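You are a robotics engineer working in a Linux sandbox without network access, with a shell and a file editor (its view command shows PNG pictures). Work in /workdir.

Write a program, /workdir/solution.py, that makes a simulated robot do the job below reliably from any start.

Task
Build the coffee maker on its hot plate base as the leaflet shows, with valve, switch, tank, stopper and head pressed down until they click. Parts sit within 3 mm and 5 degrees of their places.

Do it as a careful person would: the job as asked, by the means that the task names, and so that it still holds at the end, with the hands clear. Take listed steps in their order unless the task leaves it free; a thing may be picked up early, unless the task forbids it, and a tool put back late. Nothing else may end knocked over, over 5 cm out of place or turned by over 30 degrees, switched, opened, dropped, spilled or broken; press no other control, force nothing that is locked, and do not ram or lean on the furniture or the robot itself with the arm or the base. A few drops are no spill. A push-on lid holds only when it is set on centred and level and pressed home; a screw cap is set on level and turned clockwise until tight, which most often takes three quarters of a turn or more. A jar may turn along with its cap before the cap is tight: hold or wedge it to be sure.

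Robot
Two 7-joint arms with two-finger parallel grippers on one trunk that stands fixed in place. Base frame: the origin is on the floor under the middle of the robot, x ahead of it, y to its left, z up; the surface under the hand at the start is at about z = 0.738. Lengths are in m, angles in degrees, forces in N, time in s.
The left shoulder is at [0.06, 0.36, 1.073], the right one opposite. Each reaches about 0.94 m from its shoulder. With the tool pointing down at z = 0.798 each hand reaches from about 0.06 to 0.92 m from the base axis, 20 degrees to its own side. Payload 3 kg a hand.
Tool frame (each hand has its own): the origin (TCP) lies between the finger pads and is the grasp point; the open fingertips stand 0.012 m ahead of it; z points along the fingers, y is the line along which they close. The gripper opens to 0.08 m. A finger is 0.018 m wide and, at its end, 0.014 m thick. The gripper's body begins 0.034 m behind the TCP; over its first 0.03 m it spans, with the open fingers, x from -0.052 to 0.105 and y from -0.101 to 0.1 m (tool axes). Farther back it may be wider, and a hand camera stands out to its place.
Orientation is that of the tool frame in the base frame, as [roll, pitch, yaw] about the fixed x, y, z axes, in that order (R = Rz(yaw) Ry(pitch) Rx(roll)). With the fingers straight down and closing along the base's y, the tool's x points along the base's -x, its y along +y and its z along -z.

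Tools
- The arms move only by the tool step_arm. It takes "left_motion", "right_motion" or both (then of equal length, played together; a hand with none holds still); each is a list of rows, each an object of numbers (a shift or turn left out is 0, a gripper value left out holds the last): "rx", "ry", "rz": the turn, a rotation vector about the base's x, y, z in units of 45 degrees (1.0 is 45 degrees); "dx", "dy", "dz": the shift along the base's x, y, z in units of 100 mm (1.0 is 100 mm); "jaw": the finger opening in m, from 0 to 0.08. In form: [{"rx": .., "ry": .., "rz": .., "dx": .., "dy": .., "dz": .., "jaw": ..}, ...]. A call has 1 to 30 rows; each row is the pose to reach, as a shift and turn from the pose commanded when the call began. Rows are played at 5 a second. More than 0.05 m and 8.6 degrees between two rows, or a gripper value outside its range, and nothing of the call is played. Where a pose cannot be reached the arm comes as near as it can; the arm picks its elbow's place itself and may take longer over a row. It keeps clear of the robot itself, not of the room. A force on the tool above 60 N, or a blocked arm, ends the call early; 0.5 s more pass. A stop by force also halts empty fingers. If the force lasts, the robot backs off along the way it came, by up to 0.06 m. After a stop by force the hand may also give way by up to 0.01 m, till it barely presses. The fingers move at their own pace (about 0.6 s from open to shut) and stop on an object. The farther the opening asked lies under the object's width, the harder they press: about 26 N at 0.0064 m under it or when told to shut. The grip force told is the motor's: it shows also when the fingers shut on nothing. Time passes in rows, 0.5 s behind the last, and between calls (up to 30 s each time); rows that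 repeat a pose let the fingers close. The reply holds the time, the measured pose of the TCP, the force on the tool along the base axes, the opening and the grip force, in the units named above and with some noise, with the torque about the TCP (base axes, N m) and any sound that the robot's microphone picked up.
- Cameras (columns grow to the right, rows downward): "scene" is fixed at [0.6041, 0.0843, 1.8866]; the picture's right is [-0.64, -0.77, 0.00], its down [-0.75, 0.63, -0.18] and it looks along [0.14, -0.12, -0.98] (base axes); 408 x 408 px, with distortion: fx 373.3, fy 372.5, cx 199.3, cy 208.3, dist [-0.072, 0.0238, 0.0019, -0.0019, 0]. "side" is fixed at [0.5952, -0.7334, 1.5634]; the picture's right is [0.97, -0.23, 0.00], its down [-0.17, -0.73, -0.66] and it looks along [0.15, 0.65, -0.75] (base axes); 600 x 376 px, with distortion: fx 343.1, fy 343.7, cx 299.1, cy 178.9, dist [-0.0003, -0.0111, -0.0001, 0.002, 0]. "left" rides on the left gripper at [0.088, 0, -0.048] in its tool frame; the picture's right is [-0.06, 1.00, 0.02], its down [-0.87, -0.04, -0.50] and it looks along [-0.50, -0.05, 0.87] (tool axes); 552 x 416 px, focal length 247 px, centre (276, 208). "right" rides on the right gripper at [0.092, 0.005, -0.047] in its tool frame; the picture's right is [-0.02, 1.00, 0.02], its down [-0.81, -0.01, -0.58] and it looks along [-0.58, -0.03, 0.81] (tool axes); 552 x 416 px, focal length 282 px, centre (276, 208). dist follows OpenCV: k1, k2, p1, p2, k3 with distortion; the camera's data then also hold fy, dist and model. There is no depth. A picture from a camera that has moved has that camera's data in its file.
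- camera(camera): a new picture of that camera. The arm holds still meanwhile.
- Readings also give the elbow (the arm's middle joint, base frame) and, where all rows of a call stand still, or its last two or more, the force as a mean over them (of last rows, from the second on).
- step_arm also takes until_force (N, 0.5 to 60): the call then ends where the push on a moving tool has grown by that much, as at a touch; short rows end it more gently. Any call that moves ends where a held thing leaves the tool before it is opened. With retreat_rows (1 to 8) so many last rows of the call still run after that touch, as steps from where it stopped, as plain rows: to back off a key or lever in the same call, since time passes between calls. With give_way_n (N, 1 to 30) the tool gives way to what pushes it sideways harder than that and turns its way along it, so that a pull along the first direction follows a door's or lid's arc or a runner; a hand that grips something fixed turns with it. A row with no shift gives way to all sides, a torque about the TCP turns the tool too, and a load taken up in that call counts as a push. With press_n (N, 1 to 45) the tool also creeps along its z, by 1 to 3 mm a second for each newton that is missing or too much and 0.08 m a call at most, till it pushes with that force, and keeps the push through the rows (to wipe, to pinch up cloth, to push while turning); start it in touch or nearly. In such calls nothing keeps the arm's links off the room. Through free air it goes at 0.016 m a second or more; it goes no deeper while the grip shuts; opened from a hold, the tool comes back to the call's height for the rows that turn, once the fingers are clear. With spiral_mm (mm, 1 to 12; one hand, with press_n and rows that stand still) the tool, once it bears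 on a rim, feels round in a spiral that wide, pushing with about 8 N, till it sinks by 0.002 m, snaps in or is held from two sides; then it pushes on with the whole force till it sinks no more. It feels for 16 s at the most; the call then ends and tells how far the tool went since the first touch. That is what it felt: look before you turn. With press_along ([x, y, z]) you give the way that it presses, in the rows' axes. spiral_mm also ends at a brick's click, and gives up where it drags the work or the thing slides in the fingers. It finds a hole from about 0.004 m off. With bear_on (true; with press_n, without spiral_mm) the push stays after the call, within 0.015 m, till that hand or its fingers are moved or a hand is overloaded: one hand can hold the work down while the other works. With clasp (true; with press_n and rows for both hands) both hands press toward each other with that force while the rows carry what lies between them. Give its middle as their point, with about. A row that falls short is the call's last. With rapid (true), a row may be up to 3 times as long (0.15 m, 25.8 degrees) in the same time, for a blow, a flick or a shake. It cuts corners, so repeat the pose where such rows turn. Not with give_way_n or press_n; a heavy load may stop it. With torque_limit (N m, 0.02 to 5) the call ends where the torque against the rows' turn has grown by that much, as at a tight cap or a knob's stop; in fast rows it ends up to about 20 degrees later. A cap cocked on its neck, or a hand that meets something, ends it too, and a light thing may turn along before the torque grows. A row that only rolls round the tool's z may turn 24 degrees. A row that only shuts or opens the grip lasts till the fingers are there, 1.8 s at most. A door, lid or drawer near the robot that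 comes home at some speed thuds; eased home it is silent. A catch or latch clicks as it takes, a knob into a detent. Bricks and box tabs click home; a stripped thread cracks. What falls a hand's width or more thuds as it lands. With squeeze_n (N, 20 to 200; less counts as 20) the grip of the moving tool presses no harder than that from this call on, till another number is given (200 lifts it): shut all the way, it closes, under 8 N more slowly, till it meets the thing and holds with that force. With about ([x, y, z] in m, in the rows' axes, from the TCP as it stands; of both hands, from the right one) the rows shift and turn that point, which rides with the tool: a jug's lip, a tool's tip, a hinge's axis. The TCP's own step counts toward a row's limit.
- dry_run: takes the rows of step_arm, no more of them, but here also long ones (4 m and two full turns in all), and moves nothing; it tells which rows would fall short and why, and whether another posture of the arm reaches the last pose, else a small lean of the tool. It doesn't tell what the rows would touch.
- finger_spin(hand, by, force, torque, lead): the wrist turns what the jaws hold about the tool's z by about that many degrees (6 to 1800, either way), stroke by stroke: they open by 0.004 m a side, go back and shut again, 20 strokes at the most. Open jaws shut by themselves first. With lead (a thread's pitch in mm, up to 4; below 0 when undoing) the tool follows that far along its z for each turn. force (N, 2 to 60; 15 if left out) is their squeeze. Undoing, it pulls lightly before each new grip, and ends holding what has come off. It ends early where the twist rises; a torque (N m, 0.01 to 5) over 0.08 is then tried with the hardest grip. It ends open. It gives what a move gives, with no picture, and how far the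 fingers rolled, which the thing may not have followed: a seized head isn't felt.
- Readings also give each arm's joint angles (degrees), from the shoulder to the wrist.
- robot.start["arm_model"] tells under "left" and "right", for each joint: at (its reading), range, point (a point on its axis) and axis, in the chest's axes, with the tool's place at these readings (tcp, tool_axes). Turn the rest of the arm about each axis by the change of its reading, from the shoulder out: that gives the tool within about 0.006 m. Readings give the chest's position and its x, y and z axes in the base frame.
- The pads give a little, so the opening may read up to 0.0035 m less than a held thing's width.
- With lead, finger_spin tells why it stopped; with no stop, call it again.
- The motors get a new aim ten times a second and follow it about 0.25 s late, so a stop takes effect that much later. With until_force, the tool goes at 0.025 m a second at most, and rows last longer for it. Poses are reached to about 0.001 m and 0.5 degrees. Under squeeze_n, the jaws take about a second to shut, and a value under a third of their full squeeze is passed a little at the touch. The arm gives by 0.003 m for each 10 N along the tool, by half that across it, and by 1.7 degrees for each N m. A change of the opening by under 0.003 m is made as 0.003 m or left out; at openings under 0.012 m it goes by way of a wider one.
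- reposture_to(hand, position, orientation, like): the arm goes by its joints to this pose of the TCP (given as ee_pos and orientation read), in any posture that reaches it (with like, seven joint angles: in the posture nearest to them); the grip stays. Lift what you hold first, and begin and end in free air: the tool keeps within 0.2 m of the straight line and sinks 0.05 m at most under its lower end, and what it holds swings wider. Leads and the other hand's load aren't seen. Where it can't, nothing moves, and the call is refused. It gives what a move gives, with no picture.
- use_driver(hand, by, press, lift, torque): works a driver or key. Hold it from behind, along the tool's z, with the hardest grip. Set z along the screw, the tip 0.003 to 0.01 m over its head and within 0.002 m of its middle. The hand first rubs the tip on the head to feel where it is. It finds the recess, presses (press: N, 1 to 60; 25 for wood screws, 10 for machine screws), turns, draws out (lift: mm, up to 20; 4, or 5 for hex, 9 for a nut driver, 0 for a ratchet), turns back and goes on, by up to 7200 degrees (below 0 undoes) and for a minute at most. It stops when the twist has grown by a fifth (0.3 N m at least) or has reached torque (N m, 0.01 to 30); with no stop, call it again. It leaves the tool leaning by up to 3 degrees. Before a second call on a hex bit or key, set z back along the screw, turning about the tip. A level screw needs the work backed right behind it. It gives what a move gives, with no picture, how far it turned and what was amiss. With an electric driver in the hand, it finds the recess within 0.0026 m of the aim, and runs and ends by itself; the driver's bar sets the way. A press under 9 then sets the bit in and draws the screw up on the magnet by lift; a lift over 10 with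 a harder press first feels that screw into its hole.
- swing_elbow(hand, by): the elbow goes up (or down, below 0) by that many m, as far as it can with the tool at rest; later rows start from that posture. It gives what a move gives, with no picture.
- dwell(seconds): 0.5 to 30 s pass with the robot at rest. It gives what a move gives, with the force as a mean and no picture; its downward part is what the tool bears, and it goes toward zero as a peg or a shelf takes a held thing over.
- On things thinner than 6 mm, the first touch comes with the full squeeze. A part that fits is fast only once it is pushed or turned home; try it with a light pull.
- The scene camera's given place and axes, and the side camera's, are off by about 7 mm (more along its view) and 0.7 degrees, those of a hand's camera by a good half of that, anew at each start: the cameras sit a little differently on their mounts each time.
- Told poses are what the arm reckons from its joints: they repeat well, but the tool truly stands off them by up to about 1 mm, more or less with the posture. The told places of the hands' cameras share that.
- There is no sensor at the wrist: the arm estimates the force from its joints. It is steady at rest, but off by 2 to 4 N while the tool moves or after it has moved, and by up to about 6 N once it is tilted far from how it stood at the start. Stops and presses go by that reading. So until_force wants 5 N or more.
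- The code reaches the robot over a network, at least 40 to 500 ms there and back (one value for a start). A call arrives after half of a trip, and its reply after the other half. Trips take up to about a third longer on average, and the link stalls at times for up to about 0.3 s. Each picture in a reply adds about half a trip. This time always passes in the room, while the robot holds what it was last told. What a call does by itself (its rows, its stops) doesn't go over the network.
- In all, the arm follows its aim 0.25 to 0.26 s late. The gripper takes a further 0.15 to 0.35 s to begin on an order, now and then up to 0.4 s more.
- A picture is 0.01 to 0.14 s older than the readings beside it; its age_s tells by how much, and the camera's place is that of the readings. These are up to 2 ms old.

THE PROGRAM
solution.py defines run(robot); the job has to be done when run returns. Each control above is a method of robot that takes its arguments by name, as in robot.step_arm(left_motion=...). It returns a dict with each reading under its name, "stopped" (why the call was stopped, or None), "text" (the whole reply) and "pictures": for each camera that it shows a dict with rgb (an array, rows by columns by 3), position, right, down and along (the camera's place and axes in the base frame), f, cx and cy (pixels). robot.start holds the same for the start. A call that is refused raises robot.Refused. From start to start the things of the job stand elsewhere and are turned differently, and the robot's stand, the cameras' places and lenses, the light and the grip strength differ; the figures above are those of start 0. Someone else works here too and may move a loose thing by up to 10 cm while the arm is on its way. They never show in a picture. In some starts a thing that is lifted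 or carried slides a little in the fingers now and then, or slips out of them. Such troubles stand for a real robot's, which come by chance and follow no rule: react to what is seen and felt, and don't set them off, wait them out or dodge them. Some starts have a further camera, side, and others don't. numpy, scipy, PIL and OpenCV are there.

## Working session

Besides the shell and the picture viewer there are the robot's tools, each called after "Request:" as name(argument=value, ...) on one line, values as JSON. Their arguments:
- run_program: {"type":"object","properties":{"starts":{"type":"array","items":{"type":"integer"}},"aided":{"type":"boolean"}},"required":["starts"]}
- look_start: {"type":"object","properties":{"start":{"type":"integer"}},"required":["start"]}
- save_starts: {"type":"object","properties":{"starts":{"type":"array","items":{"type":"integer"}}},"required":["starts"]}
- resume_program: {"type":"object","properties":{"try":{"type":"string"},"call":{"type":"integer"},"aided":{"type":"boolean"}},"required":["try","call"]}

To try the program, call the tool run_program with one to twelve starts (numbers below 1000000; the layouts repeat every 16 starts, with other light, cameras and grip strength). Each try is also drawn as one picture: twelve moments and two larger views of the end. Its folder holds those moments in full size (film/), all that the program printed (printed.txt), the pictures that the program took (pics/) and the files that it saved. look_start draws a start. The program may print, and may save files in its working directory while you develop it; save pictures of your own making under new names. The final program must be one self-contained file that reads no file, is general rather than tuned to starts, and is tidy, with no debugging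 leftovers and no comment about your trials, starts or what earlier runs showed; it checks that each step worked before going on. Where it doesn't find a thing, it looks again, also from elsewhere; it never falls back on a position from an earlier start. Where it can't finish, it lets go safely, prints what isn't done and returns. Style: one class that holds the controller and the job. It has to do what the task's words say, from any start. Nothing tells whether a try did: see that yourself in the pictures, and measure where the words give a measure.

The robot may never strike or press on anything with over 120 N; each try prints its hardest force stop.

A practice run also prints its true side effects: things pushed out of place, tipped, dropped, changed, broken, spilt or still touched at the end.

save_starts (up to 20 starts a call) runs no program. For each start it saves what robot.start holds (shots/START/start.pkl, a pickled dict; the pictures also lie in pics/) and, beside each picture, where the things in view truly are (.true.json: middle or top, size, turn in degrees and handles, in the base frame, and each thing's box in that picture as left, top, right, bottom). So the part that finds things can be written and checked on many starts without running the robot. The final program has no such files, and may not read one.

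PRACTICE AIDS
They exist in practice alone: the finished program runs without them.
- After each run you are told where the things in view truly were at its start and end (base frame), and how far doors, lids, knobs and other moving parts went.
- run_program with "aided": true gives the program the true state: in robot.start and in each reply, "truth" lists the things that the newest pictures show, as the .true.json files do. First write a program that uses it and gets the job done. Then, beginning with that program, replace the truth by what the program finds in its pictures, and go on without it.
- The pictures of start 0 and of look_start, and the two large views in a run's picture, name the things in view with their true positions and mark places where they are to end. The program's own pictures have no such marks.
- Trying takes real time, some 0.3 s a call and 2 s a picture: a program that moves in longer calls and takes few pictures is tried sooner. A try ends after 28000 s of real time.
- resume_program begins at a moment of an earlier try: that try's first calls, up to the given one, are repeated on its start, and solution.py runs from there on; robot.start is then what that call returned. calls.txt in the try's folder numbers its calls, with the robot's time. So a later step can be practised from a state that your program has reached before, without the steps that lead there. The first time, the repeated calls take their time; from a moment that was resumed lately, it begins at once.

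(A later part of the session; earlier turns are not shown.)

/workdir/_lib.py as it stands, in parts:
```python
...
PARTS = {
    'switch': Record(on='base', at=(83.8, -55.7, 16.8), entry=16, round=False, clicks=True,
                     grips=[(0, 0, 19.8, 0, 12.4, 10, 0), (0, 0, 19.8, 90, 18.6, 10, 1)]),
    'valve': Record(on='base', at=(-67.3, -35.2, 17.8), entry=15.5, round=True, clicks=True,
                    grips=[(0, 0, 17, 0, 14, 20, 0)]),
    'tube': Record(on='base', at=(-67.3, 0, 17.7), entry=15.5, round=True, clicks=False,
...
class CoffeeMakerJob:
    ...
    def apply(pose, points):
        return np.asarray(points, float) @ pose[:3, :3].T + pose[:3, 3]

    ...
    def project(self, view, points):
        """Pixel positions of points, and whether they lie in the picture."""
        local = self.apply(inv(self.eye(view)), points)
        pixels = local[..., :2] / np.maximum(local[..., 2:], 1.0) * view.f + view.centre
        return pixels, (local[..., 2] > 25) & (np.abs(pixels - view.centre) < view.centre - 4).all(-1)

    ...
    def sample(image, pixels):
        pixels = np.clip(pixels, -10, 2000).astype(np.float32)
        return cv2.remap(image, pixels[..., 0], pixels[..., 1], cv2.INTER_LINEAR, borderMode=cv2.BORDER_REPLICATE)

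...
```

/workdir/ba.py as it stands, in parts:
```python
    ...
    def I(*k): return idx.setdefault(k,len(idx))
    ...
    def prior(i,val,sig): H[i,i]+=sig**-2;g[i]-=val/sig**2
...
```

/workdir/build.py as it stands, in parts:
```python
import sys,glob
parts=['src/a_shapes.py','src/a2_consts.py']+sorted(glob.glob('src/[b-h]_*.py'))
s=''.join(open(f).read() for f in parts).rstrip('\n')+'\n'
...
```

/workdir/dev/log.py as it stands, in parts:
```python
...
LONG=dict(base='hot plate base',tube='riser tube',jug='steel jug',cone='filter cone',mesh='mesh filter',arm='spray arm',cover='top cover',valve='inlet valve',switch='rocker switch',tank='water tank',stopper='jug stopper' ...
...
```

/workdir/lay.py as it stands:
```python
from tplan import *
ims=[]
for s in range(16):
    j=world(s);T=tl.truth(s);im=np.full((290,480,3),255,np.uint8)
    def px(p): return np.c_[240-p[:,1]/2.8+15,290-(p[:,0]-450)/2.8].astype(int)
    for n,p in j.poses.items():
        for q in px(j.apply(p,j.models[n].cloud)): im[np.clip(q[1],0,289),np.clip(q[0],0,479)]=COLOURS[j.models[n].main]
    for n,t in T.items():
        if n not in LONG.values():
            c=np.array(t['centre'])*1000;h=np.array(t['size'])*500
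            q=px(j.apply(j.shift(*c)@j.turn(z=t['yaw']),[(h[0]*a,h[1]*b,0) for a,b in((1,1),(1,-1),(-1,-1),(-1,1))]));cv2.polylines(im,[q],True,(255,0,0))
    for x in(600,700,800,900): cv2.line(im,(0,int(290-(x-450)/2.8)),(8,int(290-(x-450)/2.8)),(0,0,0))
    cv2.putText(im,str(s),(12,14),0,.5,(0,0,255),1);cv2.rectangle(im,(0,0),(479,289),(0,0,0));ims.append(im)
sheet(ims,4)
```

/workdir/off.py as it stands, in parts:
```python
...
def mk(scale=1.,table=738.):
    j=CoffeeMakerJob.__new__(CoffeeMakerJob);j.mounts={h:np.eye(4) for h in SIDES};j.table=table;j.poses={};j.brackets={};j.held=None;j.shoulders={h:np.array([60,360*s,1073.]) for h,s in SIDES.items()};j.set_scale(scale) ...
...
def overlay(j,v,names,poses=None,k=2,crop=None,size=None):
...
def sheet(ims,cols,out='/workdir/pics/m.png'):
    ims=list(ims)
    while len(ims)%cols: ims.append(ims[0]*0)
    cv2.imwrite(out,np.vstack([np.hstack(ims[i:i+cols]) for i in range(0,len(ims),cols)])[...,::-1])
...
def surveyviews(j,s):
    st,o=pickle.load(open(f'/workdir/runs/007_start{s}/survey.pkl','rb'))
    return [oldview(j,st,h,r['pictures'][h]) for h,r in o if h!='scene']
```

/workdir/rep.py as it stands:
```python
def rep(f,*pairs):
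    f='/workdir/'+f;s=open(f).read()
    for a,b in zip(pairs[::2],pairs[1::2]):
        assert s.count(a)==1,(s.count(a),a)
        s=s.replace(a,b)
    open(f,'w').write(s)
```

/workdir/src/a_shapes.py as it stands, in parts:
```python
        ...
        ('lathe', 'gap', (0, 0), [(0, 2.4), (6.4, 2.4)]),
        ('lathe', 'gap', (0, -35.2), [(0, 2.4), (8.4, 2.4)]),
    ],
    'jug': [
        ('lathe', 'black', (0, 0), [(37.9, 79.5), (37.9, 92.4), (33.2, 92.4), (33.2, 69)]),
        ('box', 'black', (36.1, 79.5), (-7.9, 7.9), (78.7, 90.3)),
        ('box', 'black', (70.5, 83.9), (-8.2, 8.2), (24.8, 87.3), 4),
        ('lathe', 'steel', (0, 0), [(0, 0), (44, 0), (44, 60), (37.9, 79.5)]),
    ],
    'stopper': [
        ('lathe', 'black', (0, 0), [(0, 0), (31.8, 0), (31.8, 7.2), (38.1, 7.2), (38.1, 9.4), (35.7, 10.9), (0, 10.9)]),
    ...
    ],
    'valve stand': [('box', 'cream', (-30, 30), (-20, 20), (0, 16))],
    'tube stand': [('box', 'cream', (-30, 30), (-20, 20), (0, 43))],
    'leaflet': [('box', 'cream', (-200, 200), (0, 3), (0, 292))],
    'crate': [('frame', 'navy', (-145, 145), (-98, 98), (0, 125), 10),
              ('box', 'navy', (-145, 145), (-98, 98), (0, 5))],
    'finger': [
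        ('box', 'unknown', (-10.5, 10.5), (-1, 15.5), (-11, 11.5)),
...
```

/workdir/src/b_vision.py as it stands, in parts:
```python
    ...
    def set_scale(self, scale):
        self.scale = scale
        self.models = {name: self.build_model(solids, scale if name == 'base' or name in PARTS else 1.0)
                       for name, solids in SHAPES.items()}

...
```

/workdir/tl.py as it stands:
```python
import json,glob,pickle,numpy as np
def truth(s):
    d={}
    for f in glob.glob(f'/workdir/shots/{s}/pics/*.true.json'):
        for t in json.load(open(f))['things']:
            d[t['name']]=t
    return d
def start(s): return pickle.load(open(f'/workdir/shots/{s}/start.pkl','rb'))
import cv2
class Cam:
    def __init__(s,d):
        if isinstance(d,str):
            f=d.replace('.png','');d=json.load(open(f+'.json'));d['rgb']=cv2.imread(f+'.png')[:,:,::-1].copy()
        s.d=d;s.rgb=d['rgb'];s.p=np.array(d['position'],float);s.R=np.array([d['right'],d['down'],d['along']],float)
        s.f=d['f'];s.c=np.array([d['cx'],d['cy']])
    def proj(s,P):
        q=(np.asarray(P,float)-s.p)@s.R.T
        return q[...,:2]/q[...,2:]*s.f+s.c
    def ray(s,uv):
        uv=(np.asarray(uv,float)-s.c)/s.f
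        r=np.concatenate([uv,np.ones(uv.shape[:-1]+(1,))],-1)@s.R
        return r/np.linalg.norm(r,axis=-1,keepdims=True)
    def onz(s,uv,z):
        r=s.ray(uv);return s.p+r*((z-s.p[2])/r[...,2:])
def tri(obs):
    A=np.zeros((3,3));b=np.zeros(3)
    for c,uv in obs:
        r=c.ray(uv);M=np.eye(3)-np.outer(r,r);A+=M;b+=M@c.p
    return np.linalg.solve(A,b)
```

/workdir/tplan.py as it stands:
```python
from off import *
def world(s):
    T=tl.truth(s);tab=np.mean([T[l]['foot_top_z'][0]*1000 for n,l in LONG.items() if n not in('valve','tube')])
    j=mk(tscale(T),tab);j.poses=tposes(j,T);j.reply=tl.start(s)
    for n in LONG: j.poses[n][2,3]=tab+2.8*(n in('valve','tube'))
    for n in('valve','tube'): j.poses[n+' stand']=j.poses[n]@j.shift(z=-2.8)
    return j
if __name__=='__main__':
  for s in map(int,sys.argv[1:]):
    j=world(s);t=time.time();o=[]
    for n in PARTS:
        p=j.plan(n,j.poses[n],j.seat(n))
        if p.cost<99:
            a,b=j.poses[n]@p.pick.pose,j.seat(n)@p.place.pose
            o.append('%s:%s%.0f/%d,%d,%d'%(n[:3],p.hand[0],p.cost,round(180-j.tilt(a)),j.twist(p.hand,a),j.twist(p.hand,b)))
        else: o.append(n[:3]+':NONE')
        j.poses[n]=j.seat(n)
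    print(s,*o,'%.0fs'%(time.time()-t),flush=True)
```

View /workdir/pics/m.png

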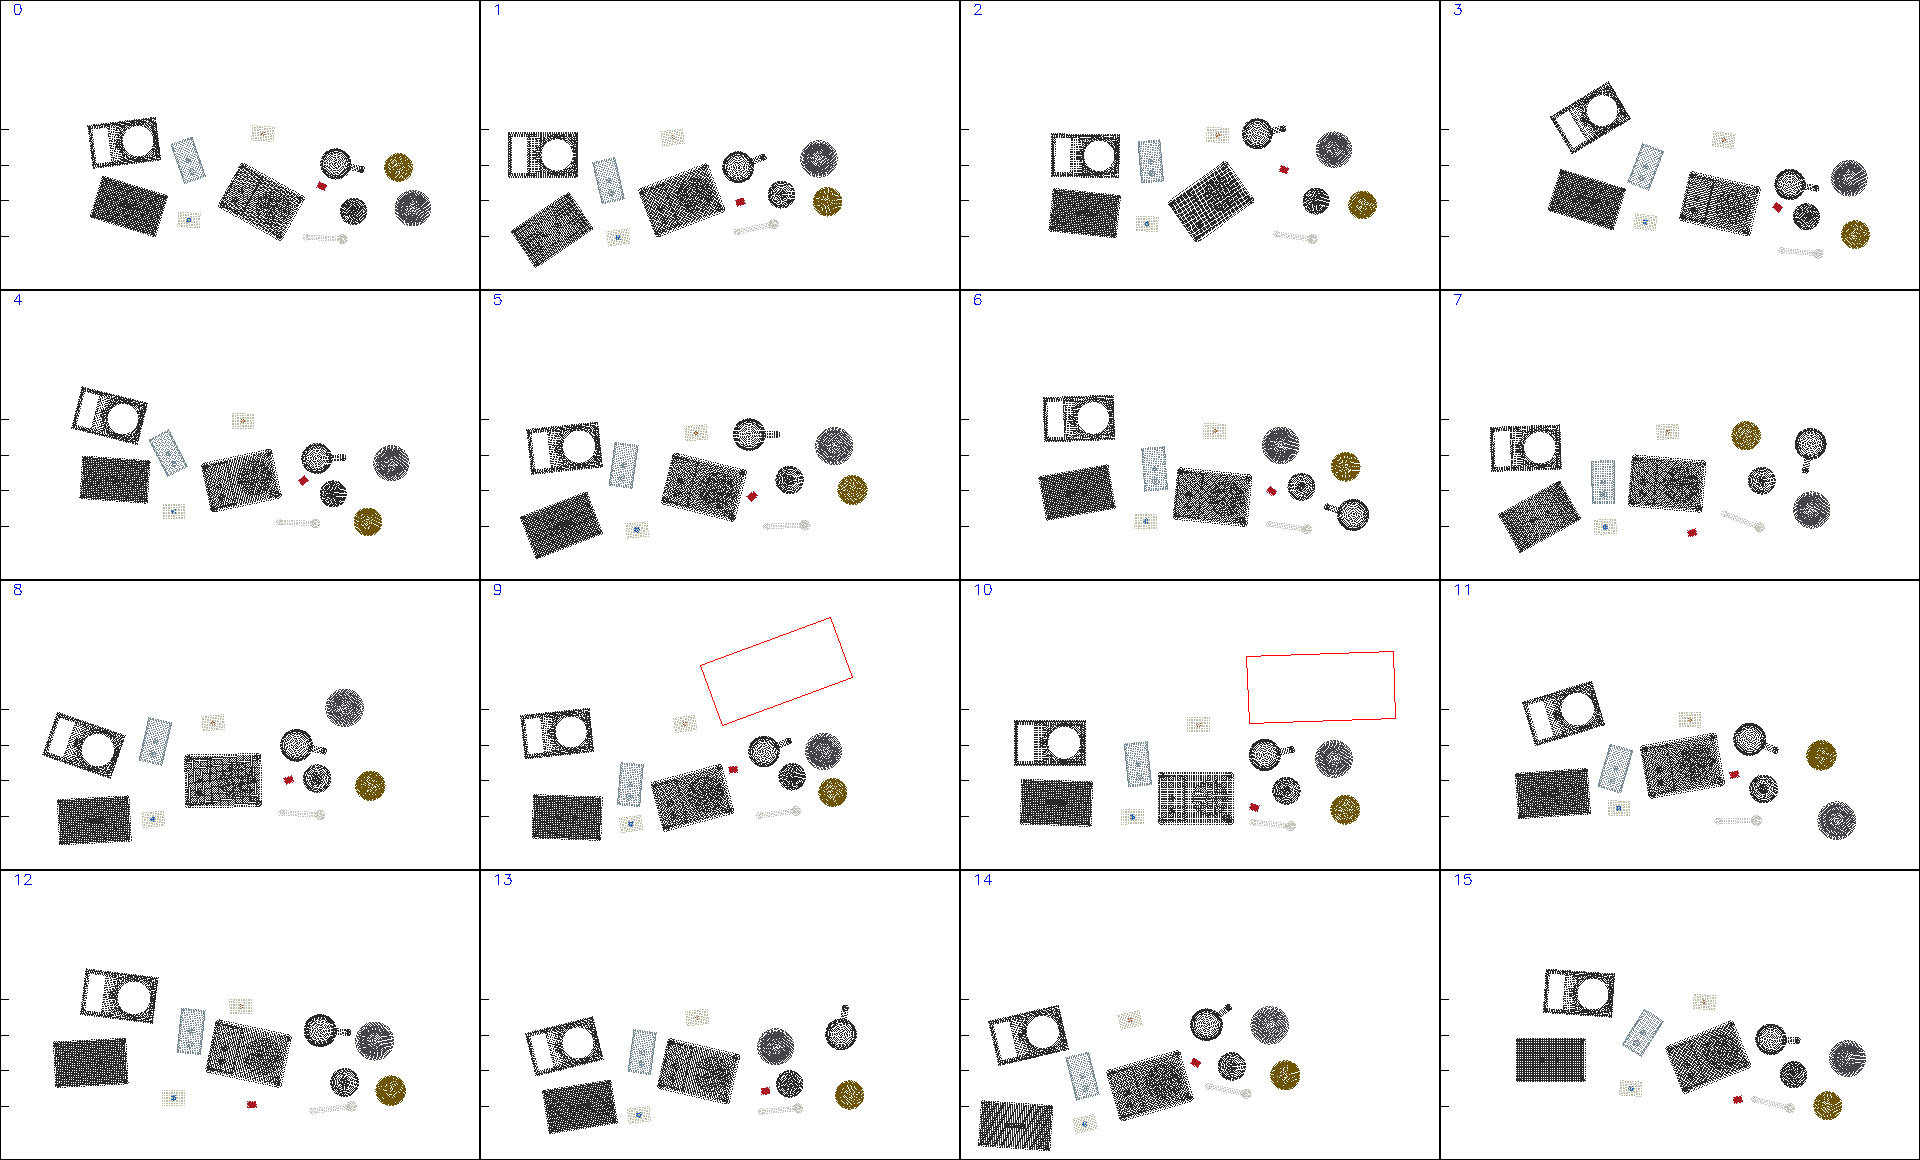

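```bash
cd /workdir && export OMP_NUM_THREADS=1; cat > t6.py <<'E'
from off import *
ims=[]
for s in (2,8):
    j=mk(.99,738.);V=surveyviews(j,s)
    ims+=[overlay(j,V[i],[],k=.8) for i in(0,2,3,5,8,11)]
sheet(ims,4)
E
python3 t6.py
```

```text
(no output)
```

View /workdir/pics/m.png

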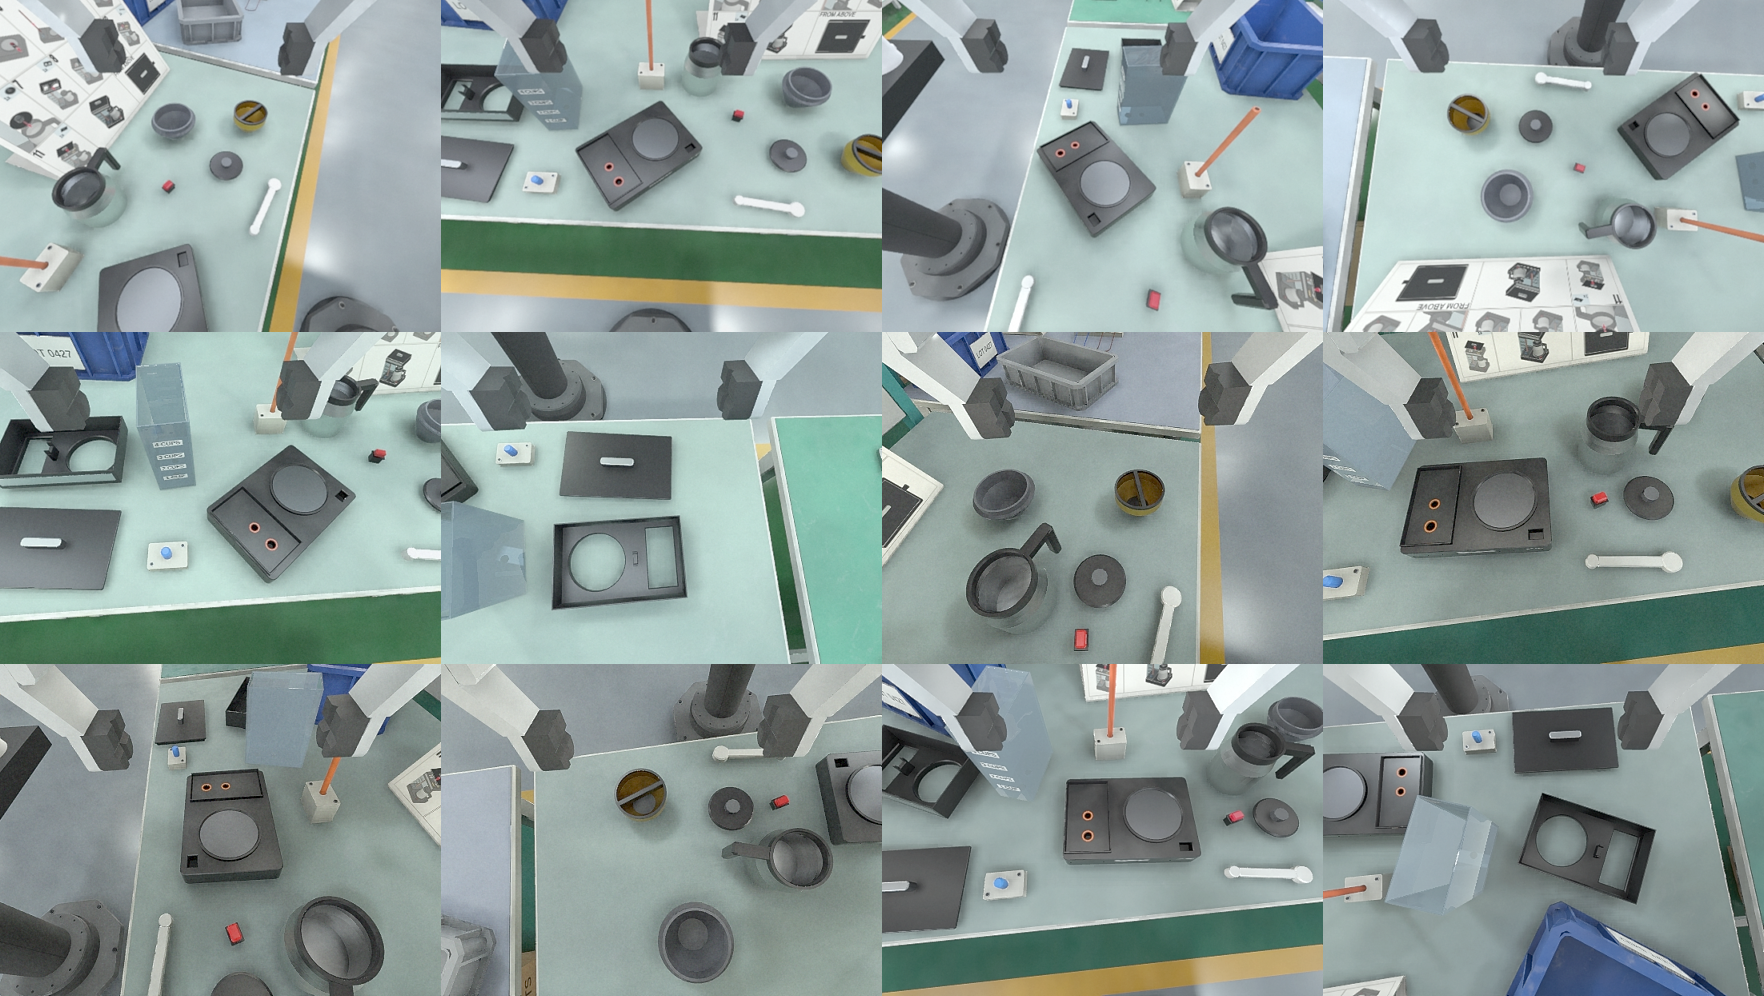

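```bash
cd /workdir
cat ba.py rect.py; grep -n "=====\|cam" runs/009_start10/log.txt | awk '{printf "%s ", $0} END{print ""}' | sed 's/[0-9]*:  *//g; s/ cam//g; s/right/r/g; s/left/l/g' | cut -c1-1500
```

```text
from off import *
import copy,scipy.sparse as sp
def walk(solids,f):
    out=[]
    for kind,col,*z in solids:
        if kind=='lathe': out.append((kind,col,(f('x',z[0][0]),f('y',z[0][1])),[(f('r',a),f('z',b)) for a,b in z[1]]))
        else: out.append((kind,col,*[tuple(f(ax,v) for v in q) for ax,q in zip('xyz',z)],*[f('w',w) for w in z[3:]]))
    return out
def keys(solids):
    k=set();walk(solids,lambda a,v:k.add((a,abs(v))) if v else 0);return sorted(k)
def bump(solids,d): return walk(solids,lambda a,v:float(v+np.sign(v)*d.get((a,abs(v)),0)))
def fmt(n,solids):
    r=lambda a,v:(int(round(v,1)) if round(v,1)%1==0 else round(v,1))
    return "    '%s': [\n"%n+''.join('        %r,\n'%(s,) for s in walk(solids,r))+'    ],\n'
if __name__=='__main__':
  S0=copy.deepcopy(SHAPES);names=list(LONG)
  K={n:keys(S0[n]) for n in names};D={n:dict.fromkeys(K[n],0.) for n in names}
  data=[]
  for s in [10,0,1,2,3,4,5,6,7,8,11,12,13]:
    T=tl.truth(s);tab=np.mean([(T[l]['centre'][2]-T[l]['size'][2]/2)*1000 for n,l in LONG.items() if n not in('valve','tube')])
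    j=mk(tscale(T),tab);j.poses=tposes(j,T)
    for n in names: j.poses[n][2,3]=tab+2.8*(n in('valve','tube'))
    for n in('valve','tube'): j.poses[n+' stand']=j.poses[n]@j.shift(z=-2.8)
    j.true={n:p.copy() for n,p in j.poses.items()}
    if s==10:
        fs=[f for f in sorted(glob.glob('runs/00[34]*/pics/*left.png')+glob.glob('runs/00[34]*/pics/*right.png')) if (('003_s' in f and int(f.split('/')[-1][:3])>=27) or ('004_s' in f and int(f.split('/')[-1][:3])<=74))]
        V=fileviews(j,fs,10)
    else: V=surveyviews(j,s)
    j.bias=np.zeros(2);data.append((s,j,V))
  for it,span in enumerate([10,6,4,3,2,2,1.5,1.5]):
    idx={}
    def I(*k): return idx.setdefault(k,len(idx))
    NP=2000;H=np.zeros((NP,NP));g=np.zeros(NP);sc={n:[] for n in names}
    def prior(i,val,sig): H[i,i]+=sig**-2;g[i]-=val/sig**2
    j=data[0][1]
    PM={n:[j.build_model(bump(S0[n],{**D[n],k:D[n][k]+1e-5})) for k in K[n]]+[j.build_model(SHAPES[n])] for n in names} if it>=2 else {}
    for s,j,V in data:
        j.set_scale(j.scale)
        for v in V:
            eye=j.eye(v);hi=list(SIDES).index(v.camera)
            for n in names:
                e=j.expected_edges(v,n,j.poses)
                if len(e.points)<5: continue
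                off,w=j.find_edges(v,j.project(v,e.points)[0],e,span);pol=j.unit(e.change)[:,0];off=off-pol*j.bias[hi]
                sc[n]+=list(w*(abs(off)<.6))
                w=w/(1+(off/span*2)**2)**2*(1.5 if s==10 else 1)
                l=j.apply(np.linalg.inv(eye),e.points);pull=np.c_[e.normals,-(e.normals*l[:,:2]).sum(1)/l[:,2]]*v.f/l[:,2:];wd=pull@eye[:3,:3].T
                P=j.poses[n];cr=np.radians(np.cross(e.points-P[:3,3],wd))
                cols=[wd[:,:2],cr,-pull,-np.radians(np.cross(l,pull)),pol[:,None]];ii=[I(s,n,a) for a in range(5)]+[I(s,v.camera,a) for a in range(7)]
                if PM:
                    el=(eye[:3,3]-P[:3,3])@P[:3,:3]/j.scale;S=j.edge_samples(PM[n][-1],el);own=j.edge_samples(j.models[n],el*j.scale)[e.ids]
                    from scipy.spatial import cKDTree
                    W=np.r_[1,1,1,3,3,3,100];own[:,:3]/=j.scale;ids=cKDTree(S*W).query(own*W)[1]
                    for k,m in zip(K[n],PM[n]):
                        S1=j.edge_samples(m,el)
                        if len(S1)==len(S): cols.append((((S1[ids,:3]-S[ids,:3])*1e5*j.scale@P[:3,:3].T)*wd).sum(1)[:,None]);ii.append(I(n,k))
                A=np.hstack(cols);H[np.ix_(ii,ii)]+=(A.T*w)@A;g[ii]+=(A.T*w)@off
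        for n in names:
            for a in range(2): prior(I(s,n,a),(j.poses[n]-j.true[n])[a,3],.3);prior(I(s,n,2+a),0,1 if n=='tube' else .001)
            prior(I(s,n,4),0,1)
        for h in SIDES:
            for a in range(7): prior(I(s,h,a),0,4 if a<6 or it>2 else .001)
    for n in PM:
        for k in K[n]: prior(I(n,k),D[n][k],.5)
    N=len(idx);x=np.linalg.solve(H[:N,:N],g[:N])
    for s,j,V in data:
        for n in names:
            d=[x[I(s,n,a)] for a in range(5)];p=j.poses[n][:3,3].copy();j.poses[n]=j.shift(*p+[d[0],d[1],0])@j.turn(*d[2:])@j.shift(*-p)@j.poses[n]
        for hi,h in enumerate(SIDES):
            d=[x[I(s,h,a)] for a in range(7)];j.mounts[h]=j.mounts[h]@j.shift(*d[:3])@j.turn(*d[3:6]);j.bias[hi]+=d[6]
    for n in PM:
        for k in K[n]: D[n][k]+=x[I(n,k)]
    for z in(33.1,33.5,33.6): D['base']['z',z]=max(D['base']['z',z],D['base']['z',33]+33.05-z)
    D['tank']['z',2.3]=D['tank']['z',2.5]
    for n in PM: SHAPES[n]=bump(S0[n],D[n])
    print(it,{n:round(float(np.mean(v)),2) for n,v in sc.items()},flush=True)
  for s,j,V in data: print(s,j.bias,[np.r_[m[:3,3],j.rotation(m)] for m in j.mounts.values()],round(j.tilt(j.poses['tube']),2))
  for n in names: print(n,[(k[0],k[1],round(float(k[1]+d),1)) for k,d in D[n].items() if abs(d)>.15])
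  pickle.dump(({n:SHAPES[n] for n in names},{s:(j.scale,j.table,j.mounts,j.poses) for s,j,V in data}),open('ba.pkl','wb'))
from tl import *
from scipy.spatial.transform import Rotation as Rot
M=np.load('mount10.npy').reshape(2,6)
def cal(f):
    f=glob.glob(f'/workdir/runs/{f[:3]}*/pics/{f[4:]}_*.png')[0]
    c=Cam(f);m=M[int('left' in f)];c.R=Rot.from_rotvec(m[3:]).as_matrix()@c.R;c.p=c.p-c.R.T@m[:3];c.c=c.c-.5;return c
T=truth(10);Z0=.7353
def rect(f,name,mode,level,a0,a1,b0,b1,k,grid=10,off=(0,0)):
    c=cal(f);t=T[name];R=Rot.from_euler('z',t['yaw'],degrees=True).as_matrix();o=np.r_[t['centre'][:2],Z0]+R@np.r_[off,0]/1000
    A,B=np.meshgrid(np.arange(a0,a1,1/k),np.arange(b1,b0,-1/k))
    if mode=='f':
        d=o-c.p;R=Rot.from_euler('z',np.arctan2(d[1],d[0])-np.pi/2).as_matrix()
    P={'z':(A,B,A*0+level),'y':(A,A*0+level,B),'f':(A,A*0+level,B),'x':(A*0+level,A,B)}[mode]
    uv=c.proj(np.stack(P,-1)/1000@R.T+o).astype(np.float32)
    im=cv2.remap(((c.rgb/255)**.55*255).astype(np.uint8),uv[...,0],uv[...,1],cv2.INTER_CUBIC)
    for a in range(-(-a0//grid)*grid,a1,grid):
        cv2.putText(im,str(a),(int((a-a0)*k)-8,12),0,.35,(255,255,0))
        for b in range(-(-b0//grid)*grid,b1,grid):
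            cv2.circle(im,(int((a-a0)*k),int((b1-b)*k)),2 if a*b==0 else 1,(255,0,0),-1)
            cv2.putText(im,str(b),(0,int((b1-b)*k)+4),0,.35,(255,255,0))
    return im
def sheet(rows,out='/workdir/pics/m.png'):
    rs=[]
    for r in rows:
        H=max(i.shape[0] for i in r);rs.append(np.hstack([cv2.copyMakeBorder(i,0,H-i.shape[0]+3,0,3,0) for i in r]))
    W=max(i.shape[1] for i in rs)
    cv2.imwrite(out,np.vstack([cv2.copyMakeBorder(i,0,0,0,W-i.shape[1],0) for i in rs])[...,::-1])
#5 scene  #7 l  #9 l  #11 l  #13 l  #17 r  #19 r  #21 r  #23 r  27:===== switch l 9.148740288306975 #27 l  #29 l  #36 l  #38 l  #40 l  #59 l  #63 l  #65 l  83:===== valve l 10.313927258867155 #67 l  #69 l  #76 l  #78 l  #80 l  #94 l  #98 l  #100 l  134:===== tube l 4.308913208466413 #102 l  #104 l  #111 l  #113 l  #115 l  #120 l  #124 l  #126 l  174:===== tank l 3.6008651564264307 #128 l  #130 l  #137 l  #139 l  #141 l  #151 l  #155 l  #157 l  220:===== jug r 1.717769843456408 #161 r  #163 r  #170 r  #172 r  #174 r  #179 r  #183 r  #185 r  262:===== stopper r 4.024749710003218 #187 r  #189 r  #196 r  #198 r  #200 r  #212 r  #216 r  #218 r  
```

```bash
cd /workdir && export OMP_NUM_THREADS=1; cat > t6.py <<'E'
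from off import *
S,D=pickle.load(open('ba.pkl','rb'));ims=[]
def W(s):
    j=mk(D[s][0],D[s][1]);j.mounts=D[s][2];j.poses=D[s][3];return j,surveyviews(j,s)
if __name__=='__main__':
  for s,L in ((8,[(0,'jug'),(3,'jug'),(5,'jug'),(8,'jug'),(3,'tube stand')]),(2,[(3,'jug'),(5,'jug'),(8,'tank'),(8,'valve stand'),(3,'tube stand')])):
    j,V=W(s)
    ims+=[overlay(j,V[i],[n],crop=n,size=360) for i,n in L]
  sheet(ims,5)
E
python3 t6.py
```

```text
(no output)
```

View /workdir/pics/m.png

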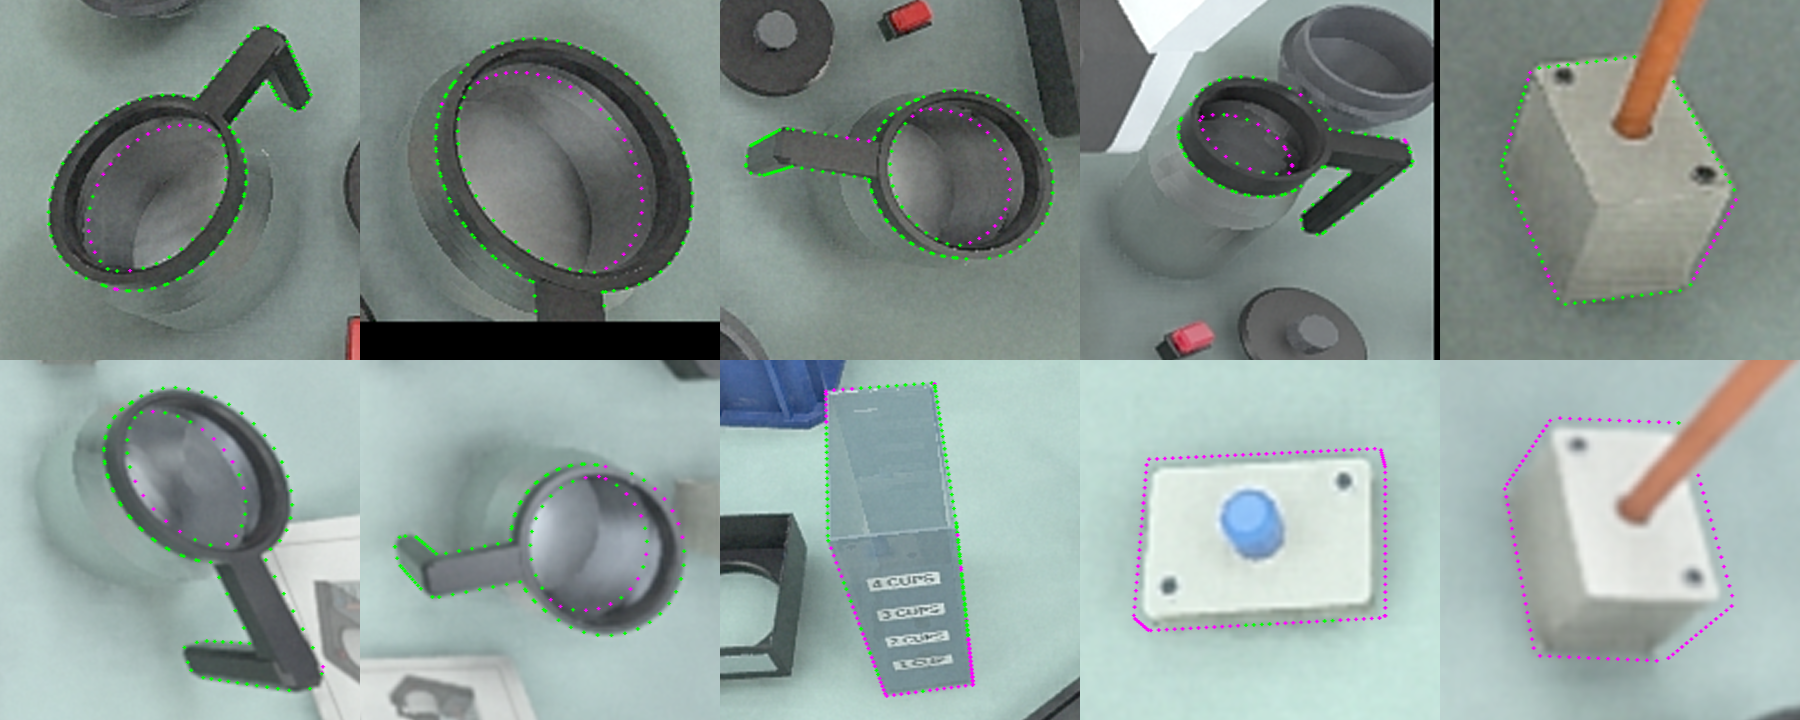

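```bash
cd /workdir && export OMP_NUM_THREADS=1; cat > t7.py <<'E'
from t6 import *
acc=0
for s in (0,1,2,3,4,5,6,7,8,11,12,13):
    j,V=W(s);v=V[8]
    A,B=np.meshgrid(np.arange(-32,32,.25),np.arange(156,0,-.25))
    P=np.stack([A,A*0-60.6,B],-1)*j.scale
    px,ok=j.project(v,j.apply(j.poses['tank'],P));im=j.sample(v.rgb,px)[...,0];acc=acc+im/np.median(im)
acc/=12
p=acc[:,128-40:128+40].mean(1);m=p>(np.percentile(p,40)+p.max())/2-.05
e=np.flatnonzero(np.diff(m.astype(int)));print(156-e*.25)
for a,b in e.reshape(-1,2):
    q=acc[a:b].mean(0);print((np.flatnonzero(q>(np.percentile(q,20)+np.percentile(q,80))/2)[[0,-1]]*.25-32))
E
python3 t7.py
```

```text
[125.5  114.75  98.5   87.25  71.    60.    43.25  32.75]
[-19.75  19.75]
[-19.75  19.75]
[-20.  20.]
[-20.  20.]
```

```bash
cd /workdir && export OMP_NUM_THREADS=1; cp ba.pkl ba_old.pkl; python3 - <<'E'
from rep import rep
rep('src/a_shapes.py',"""        ('lathe', 'gap', (0, -35.2), [(0, 2.4), (8.4, 2.4)]),
""","""        ('lathe', 'gap', (0, -35.2), [(0, 2.4), (8.4, 2.4)]),
        *[('box', 'white', (-19.9, 19.9), (-60.7, -60), (z, z + 11)) for z in (32.6, 60, 87.3, 114.6)],
""","(33.2, 92.4), (33.2, 69)]),","(33.2, 92.4), (33.2, 79.4)]),",
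"""(44, 60), (37.9, 79.5)]),
""","""(44, 60), (37.9, 79.5)]),
        ('lathe', 'silver', (0, 0), [(0, 2), (42, 2), (42, 60), (36, 79.5)]),
""","(-30, 30), (-20, 20), (0, 16)","(-29.3, 29.3), (-19.4, 19.4), (0, 16)","(-30, 30), (-20, 20), (0, 43)","(-29.3, 29.3), (-19.4, 19.4), (0, 43)",
"""    'leaflet': [('box', 'cream', (-200, 200), (0, 3), (0, 292))],
    'crate': [('frame', 'navy', (-145, 145), (-98, 98), (0, 125), 10),
              ('box', 'navy', (-145, 145), (-98, 98), (0, 5))],
""","")
rep('src/b_vision.py',"scale if name == 'base' or name in PARTS else 1.0","1.0 if name in ('finger', 'palm') else scale")
rep('ba.py',"names=list(LONG)\n","names=list(LONG)+['valve stand','tube stand']\n",
"    for n in names: j.poses[n][2,3]","    for n in LONG: j.poses[n][2,3]","prior(I(s,n,4),0,1)","prior(I(s,n,4),0,2)",
"    for z in(33.1,33.5,33.6): D['base']['z',z]=max(D['base']['z',z],D['base']['z',33]+33.05-z)\n    D['tank']['z',2.3]=D['tank']['z',2.5]\n","    for z in(32.7,33.1): D['base']['z',z]=max(D['base']['z',z],D['base']['z',32.6]+32.65-z)\n    D['tank']['z',2.2]=D['tank']['z',2.4];D['tank']['y',60.7]=D['tank']['y',60.4]\n")
E
time python3 ba.py | grep -v "^[0-9]* \[\|^[0-6] {"
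```

```text
7 {'base': 0.86, 'tube': 0.94, 'jug': 0.8, 'cone': 0.74, 'mesh': 0.82, 'arm': 0.7, 'cover': 0.92, 'valve': 0.95, 'switch': 0.84, 'tank': 0.72, 'stopper': 0.84, 'head': 0.86, 'valve stand': 0.67, 'tube stand': 0.71}
base [('r', 5.1, 4.9), ('r', 44.8, 44.6), ('r', 49.2, 49.4), ('x', 39.5, 38.9), ('x', 94.2, 94.0), ('y', 48.1, 48.3), ('y', 63.3, 63.5), ('z', 32.6, 32.1), ('z', 32.7, 32.2), ('z', 34.5, 35.7), ('z', 37.2, 36.9), ('z', 39.7, 39.4)]
tube [('z', 201, 200.7)]
jug [('r', 33.2, 33.4), ('r', 42, 41.6), ('r', 44, 43.8), ('w', 4, 4.7), ('x', 79.5, 80.0), ('y', 8.2, 8.8), ('z', 24.8, 25.1), ('z', 60, 59.7), ('z', 79.4, 79.1), ('z', 87.3, 87.1), ('z', 92.4, 92.1)]
cone [('r', 45.1, 45.3), ('z', 31.1, 31.5), ('z', 45.5, 45.7), ('z', 56.3, 55.9)]
mesh [('r', 36.9, 36.7), ('z', 28.7, 28.5), ('z', 31.4, 31.6), ('z', 40.3, 39.8)]
arm [('r', 13.2, 13.0), ('x', 50.8, 50.5), ('x', 56, 56.2), ('z', 2, 2.4), ('z', 4.5, 4.7), ('z', 13.1, 13.3)]
cover [('w', 3.8, 4.3), ('w', 4, 4.3), ('x', 28, 28.6), ('x', 95.3, 94.8), ('z', 9.1, 8.8), ('z', 25.3, 25.1), ('z', 25.8, 25.1)]
valve [('r', 5.1, 4.8), ('z', 15, 13.5), ('z', 30.2, 29.7)]
switch [('w', 3, 3.6), ('x', 7.7, 8.0), ('x', 11.6, 11.4), ('y', 4.8, 5.1), ('z', 15.8, 15.2), ('z', 19.3, 19.8), ('z', 27.8, 27.4)]
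tank [('w', 2.3, 2.1), ('x', 19.9, 19.5), ('y', 60, 61.0), ('z', 2.2, 2.0), ('z', 2.4, 2.2), ('z', 32.6, 33.2), ('z', 60, 60.6), ('z', 71, 70.8), ('z', 87.3, 87.9), ('z', 114.6, 115.3), ('z', 155.8, 155.5)]
stopper [('r', 11, 10.7), ('r', 31.8, 31.6), ('z', 22.5, 22.3)]
head [('r', 49.2, 49.4), ('w', 8, 9.0), ('w', 11.5, 11.7), ('x', 26.5, 26.9), ('x', 38, 37.6), ('x', 94, 93.1), ('x', 96, 95.1), ('x', 97, 98.3), ('x', 98, 97.8), ('y', 57, 56.8), ('y', 59.5, 57.5), ('y', 62.9, 62.6), ('z', 17.3, 17.6), ('z', 30.5, 30.7), ('z', 38.5, 37.7), ('z', 40, 39.2), ('z', 46.3, 45.5)]
valve stand [('x', 29.3, 28.9), ('y', 19.4, 18.9), ('z', 16, 15.6)]
tube stand [('x', 29.3, 28.9), ('y', 19.4, 18.7), ('z', 43, 43.8)]
real	2m41.577s
user	2m38.539s
sys	0m0.906s
```

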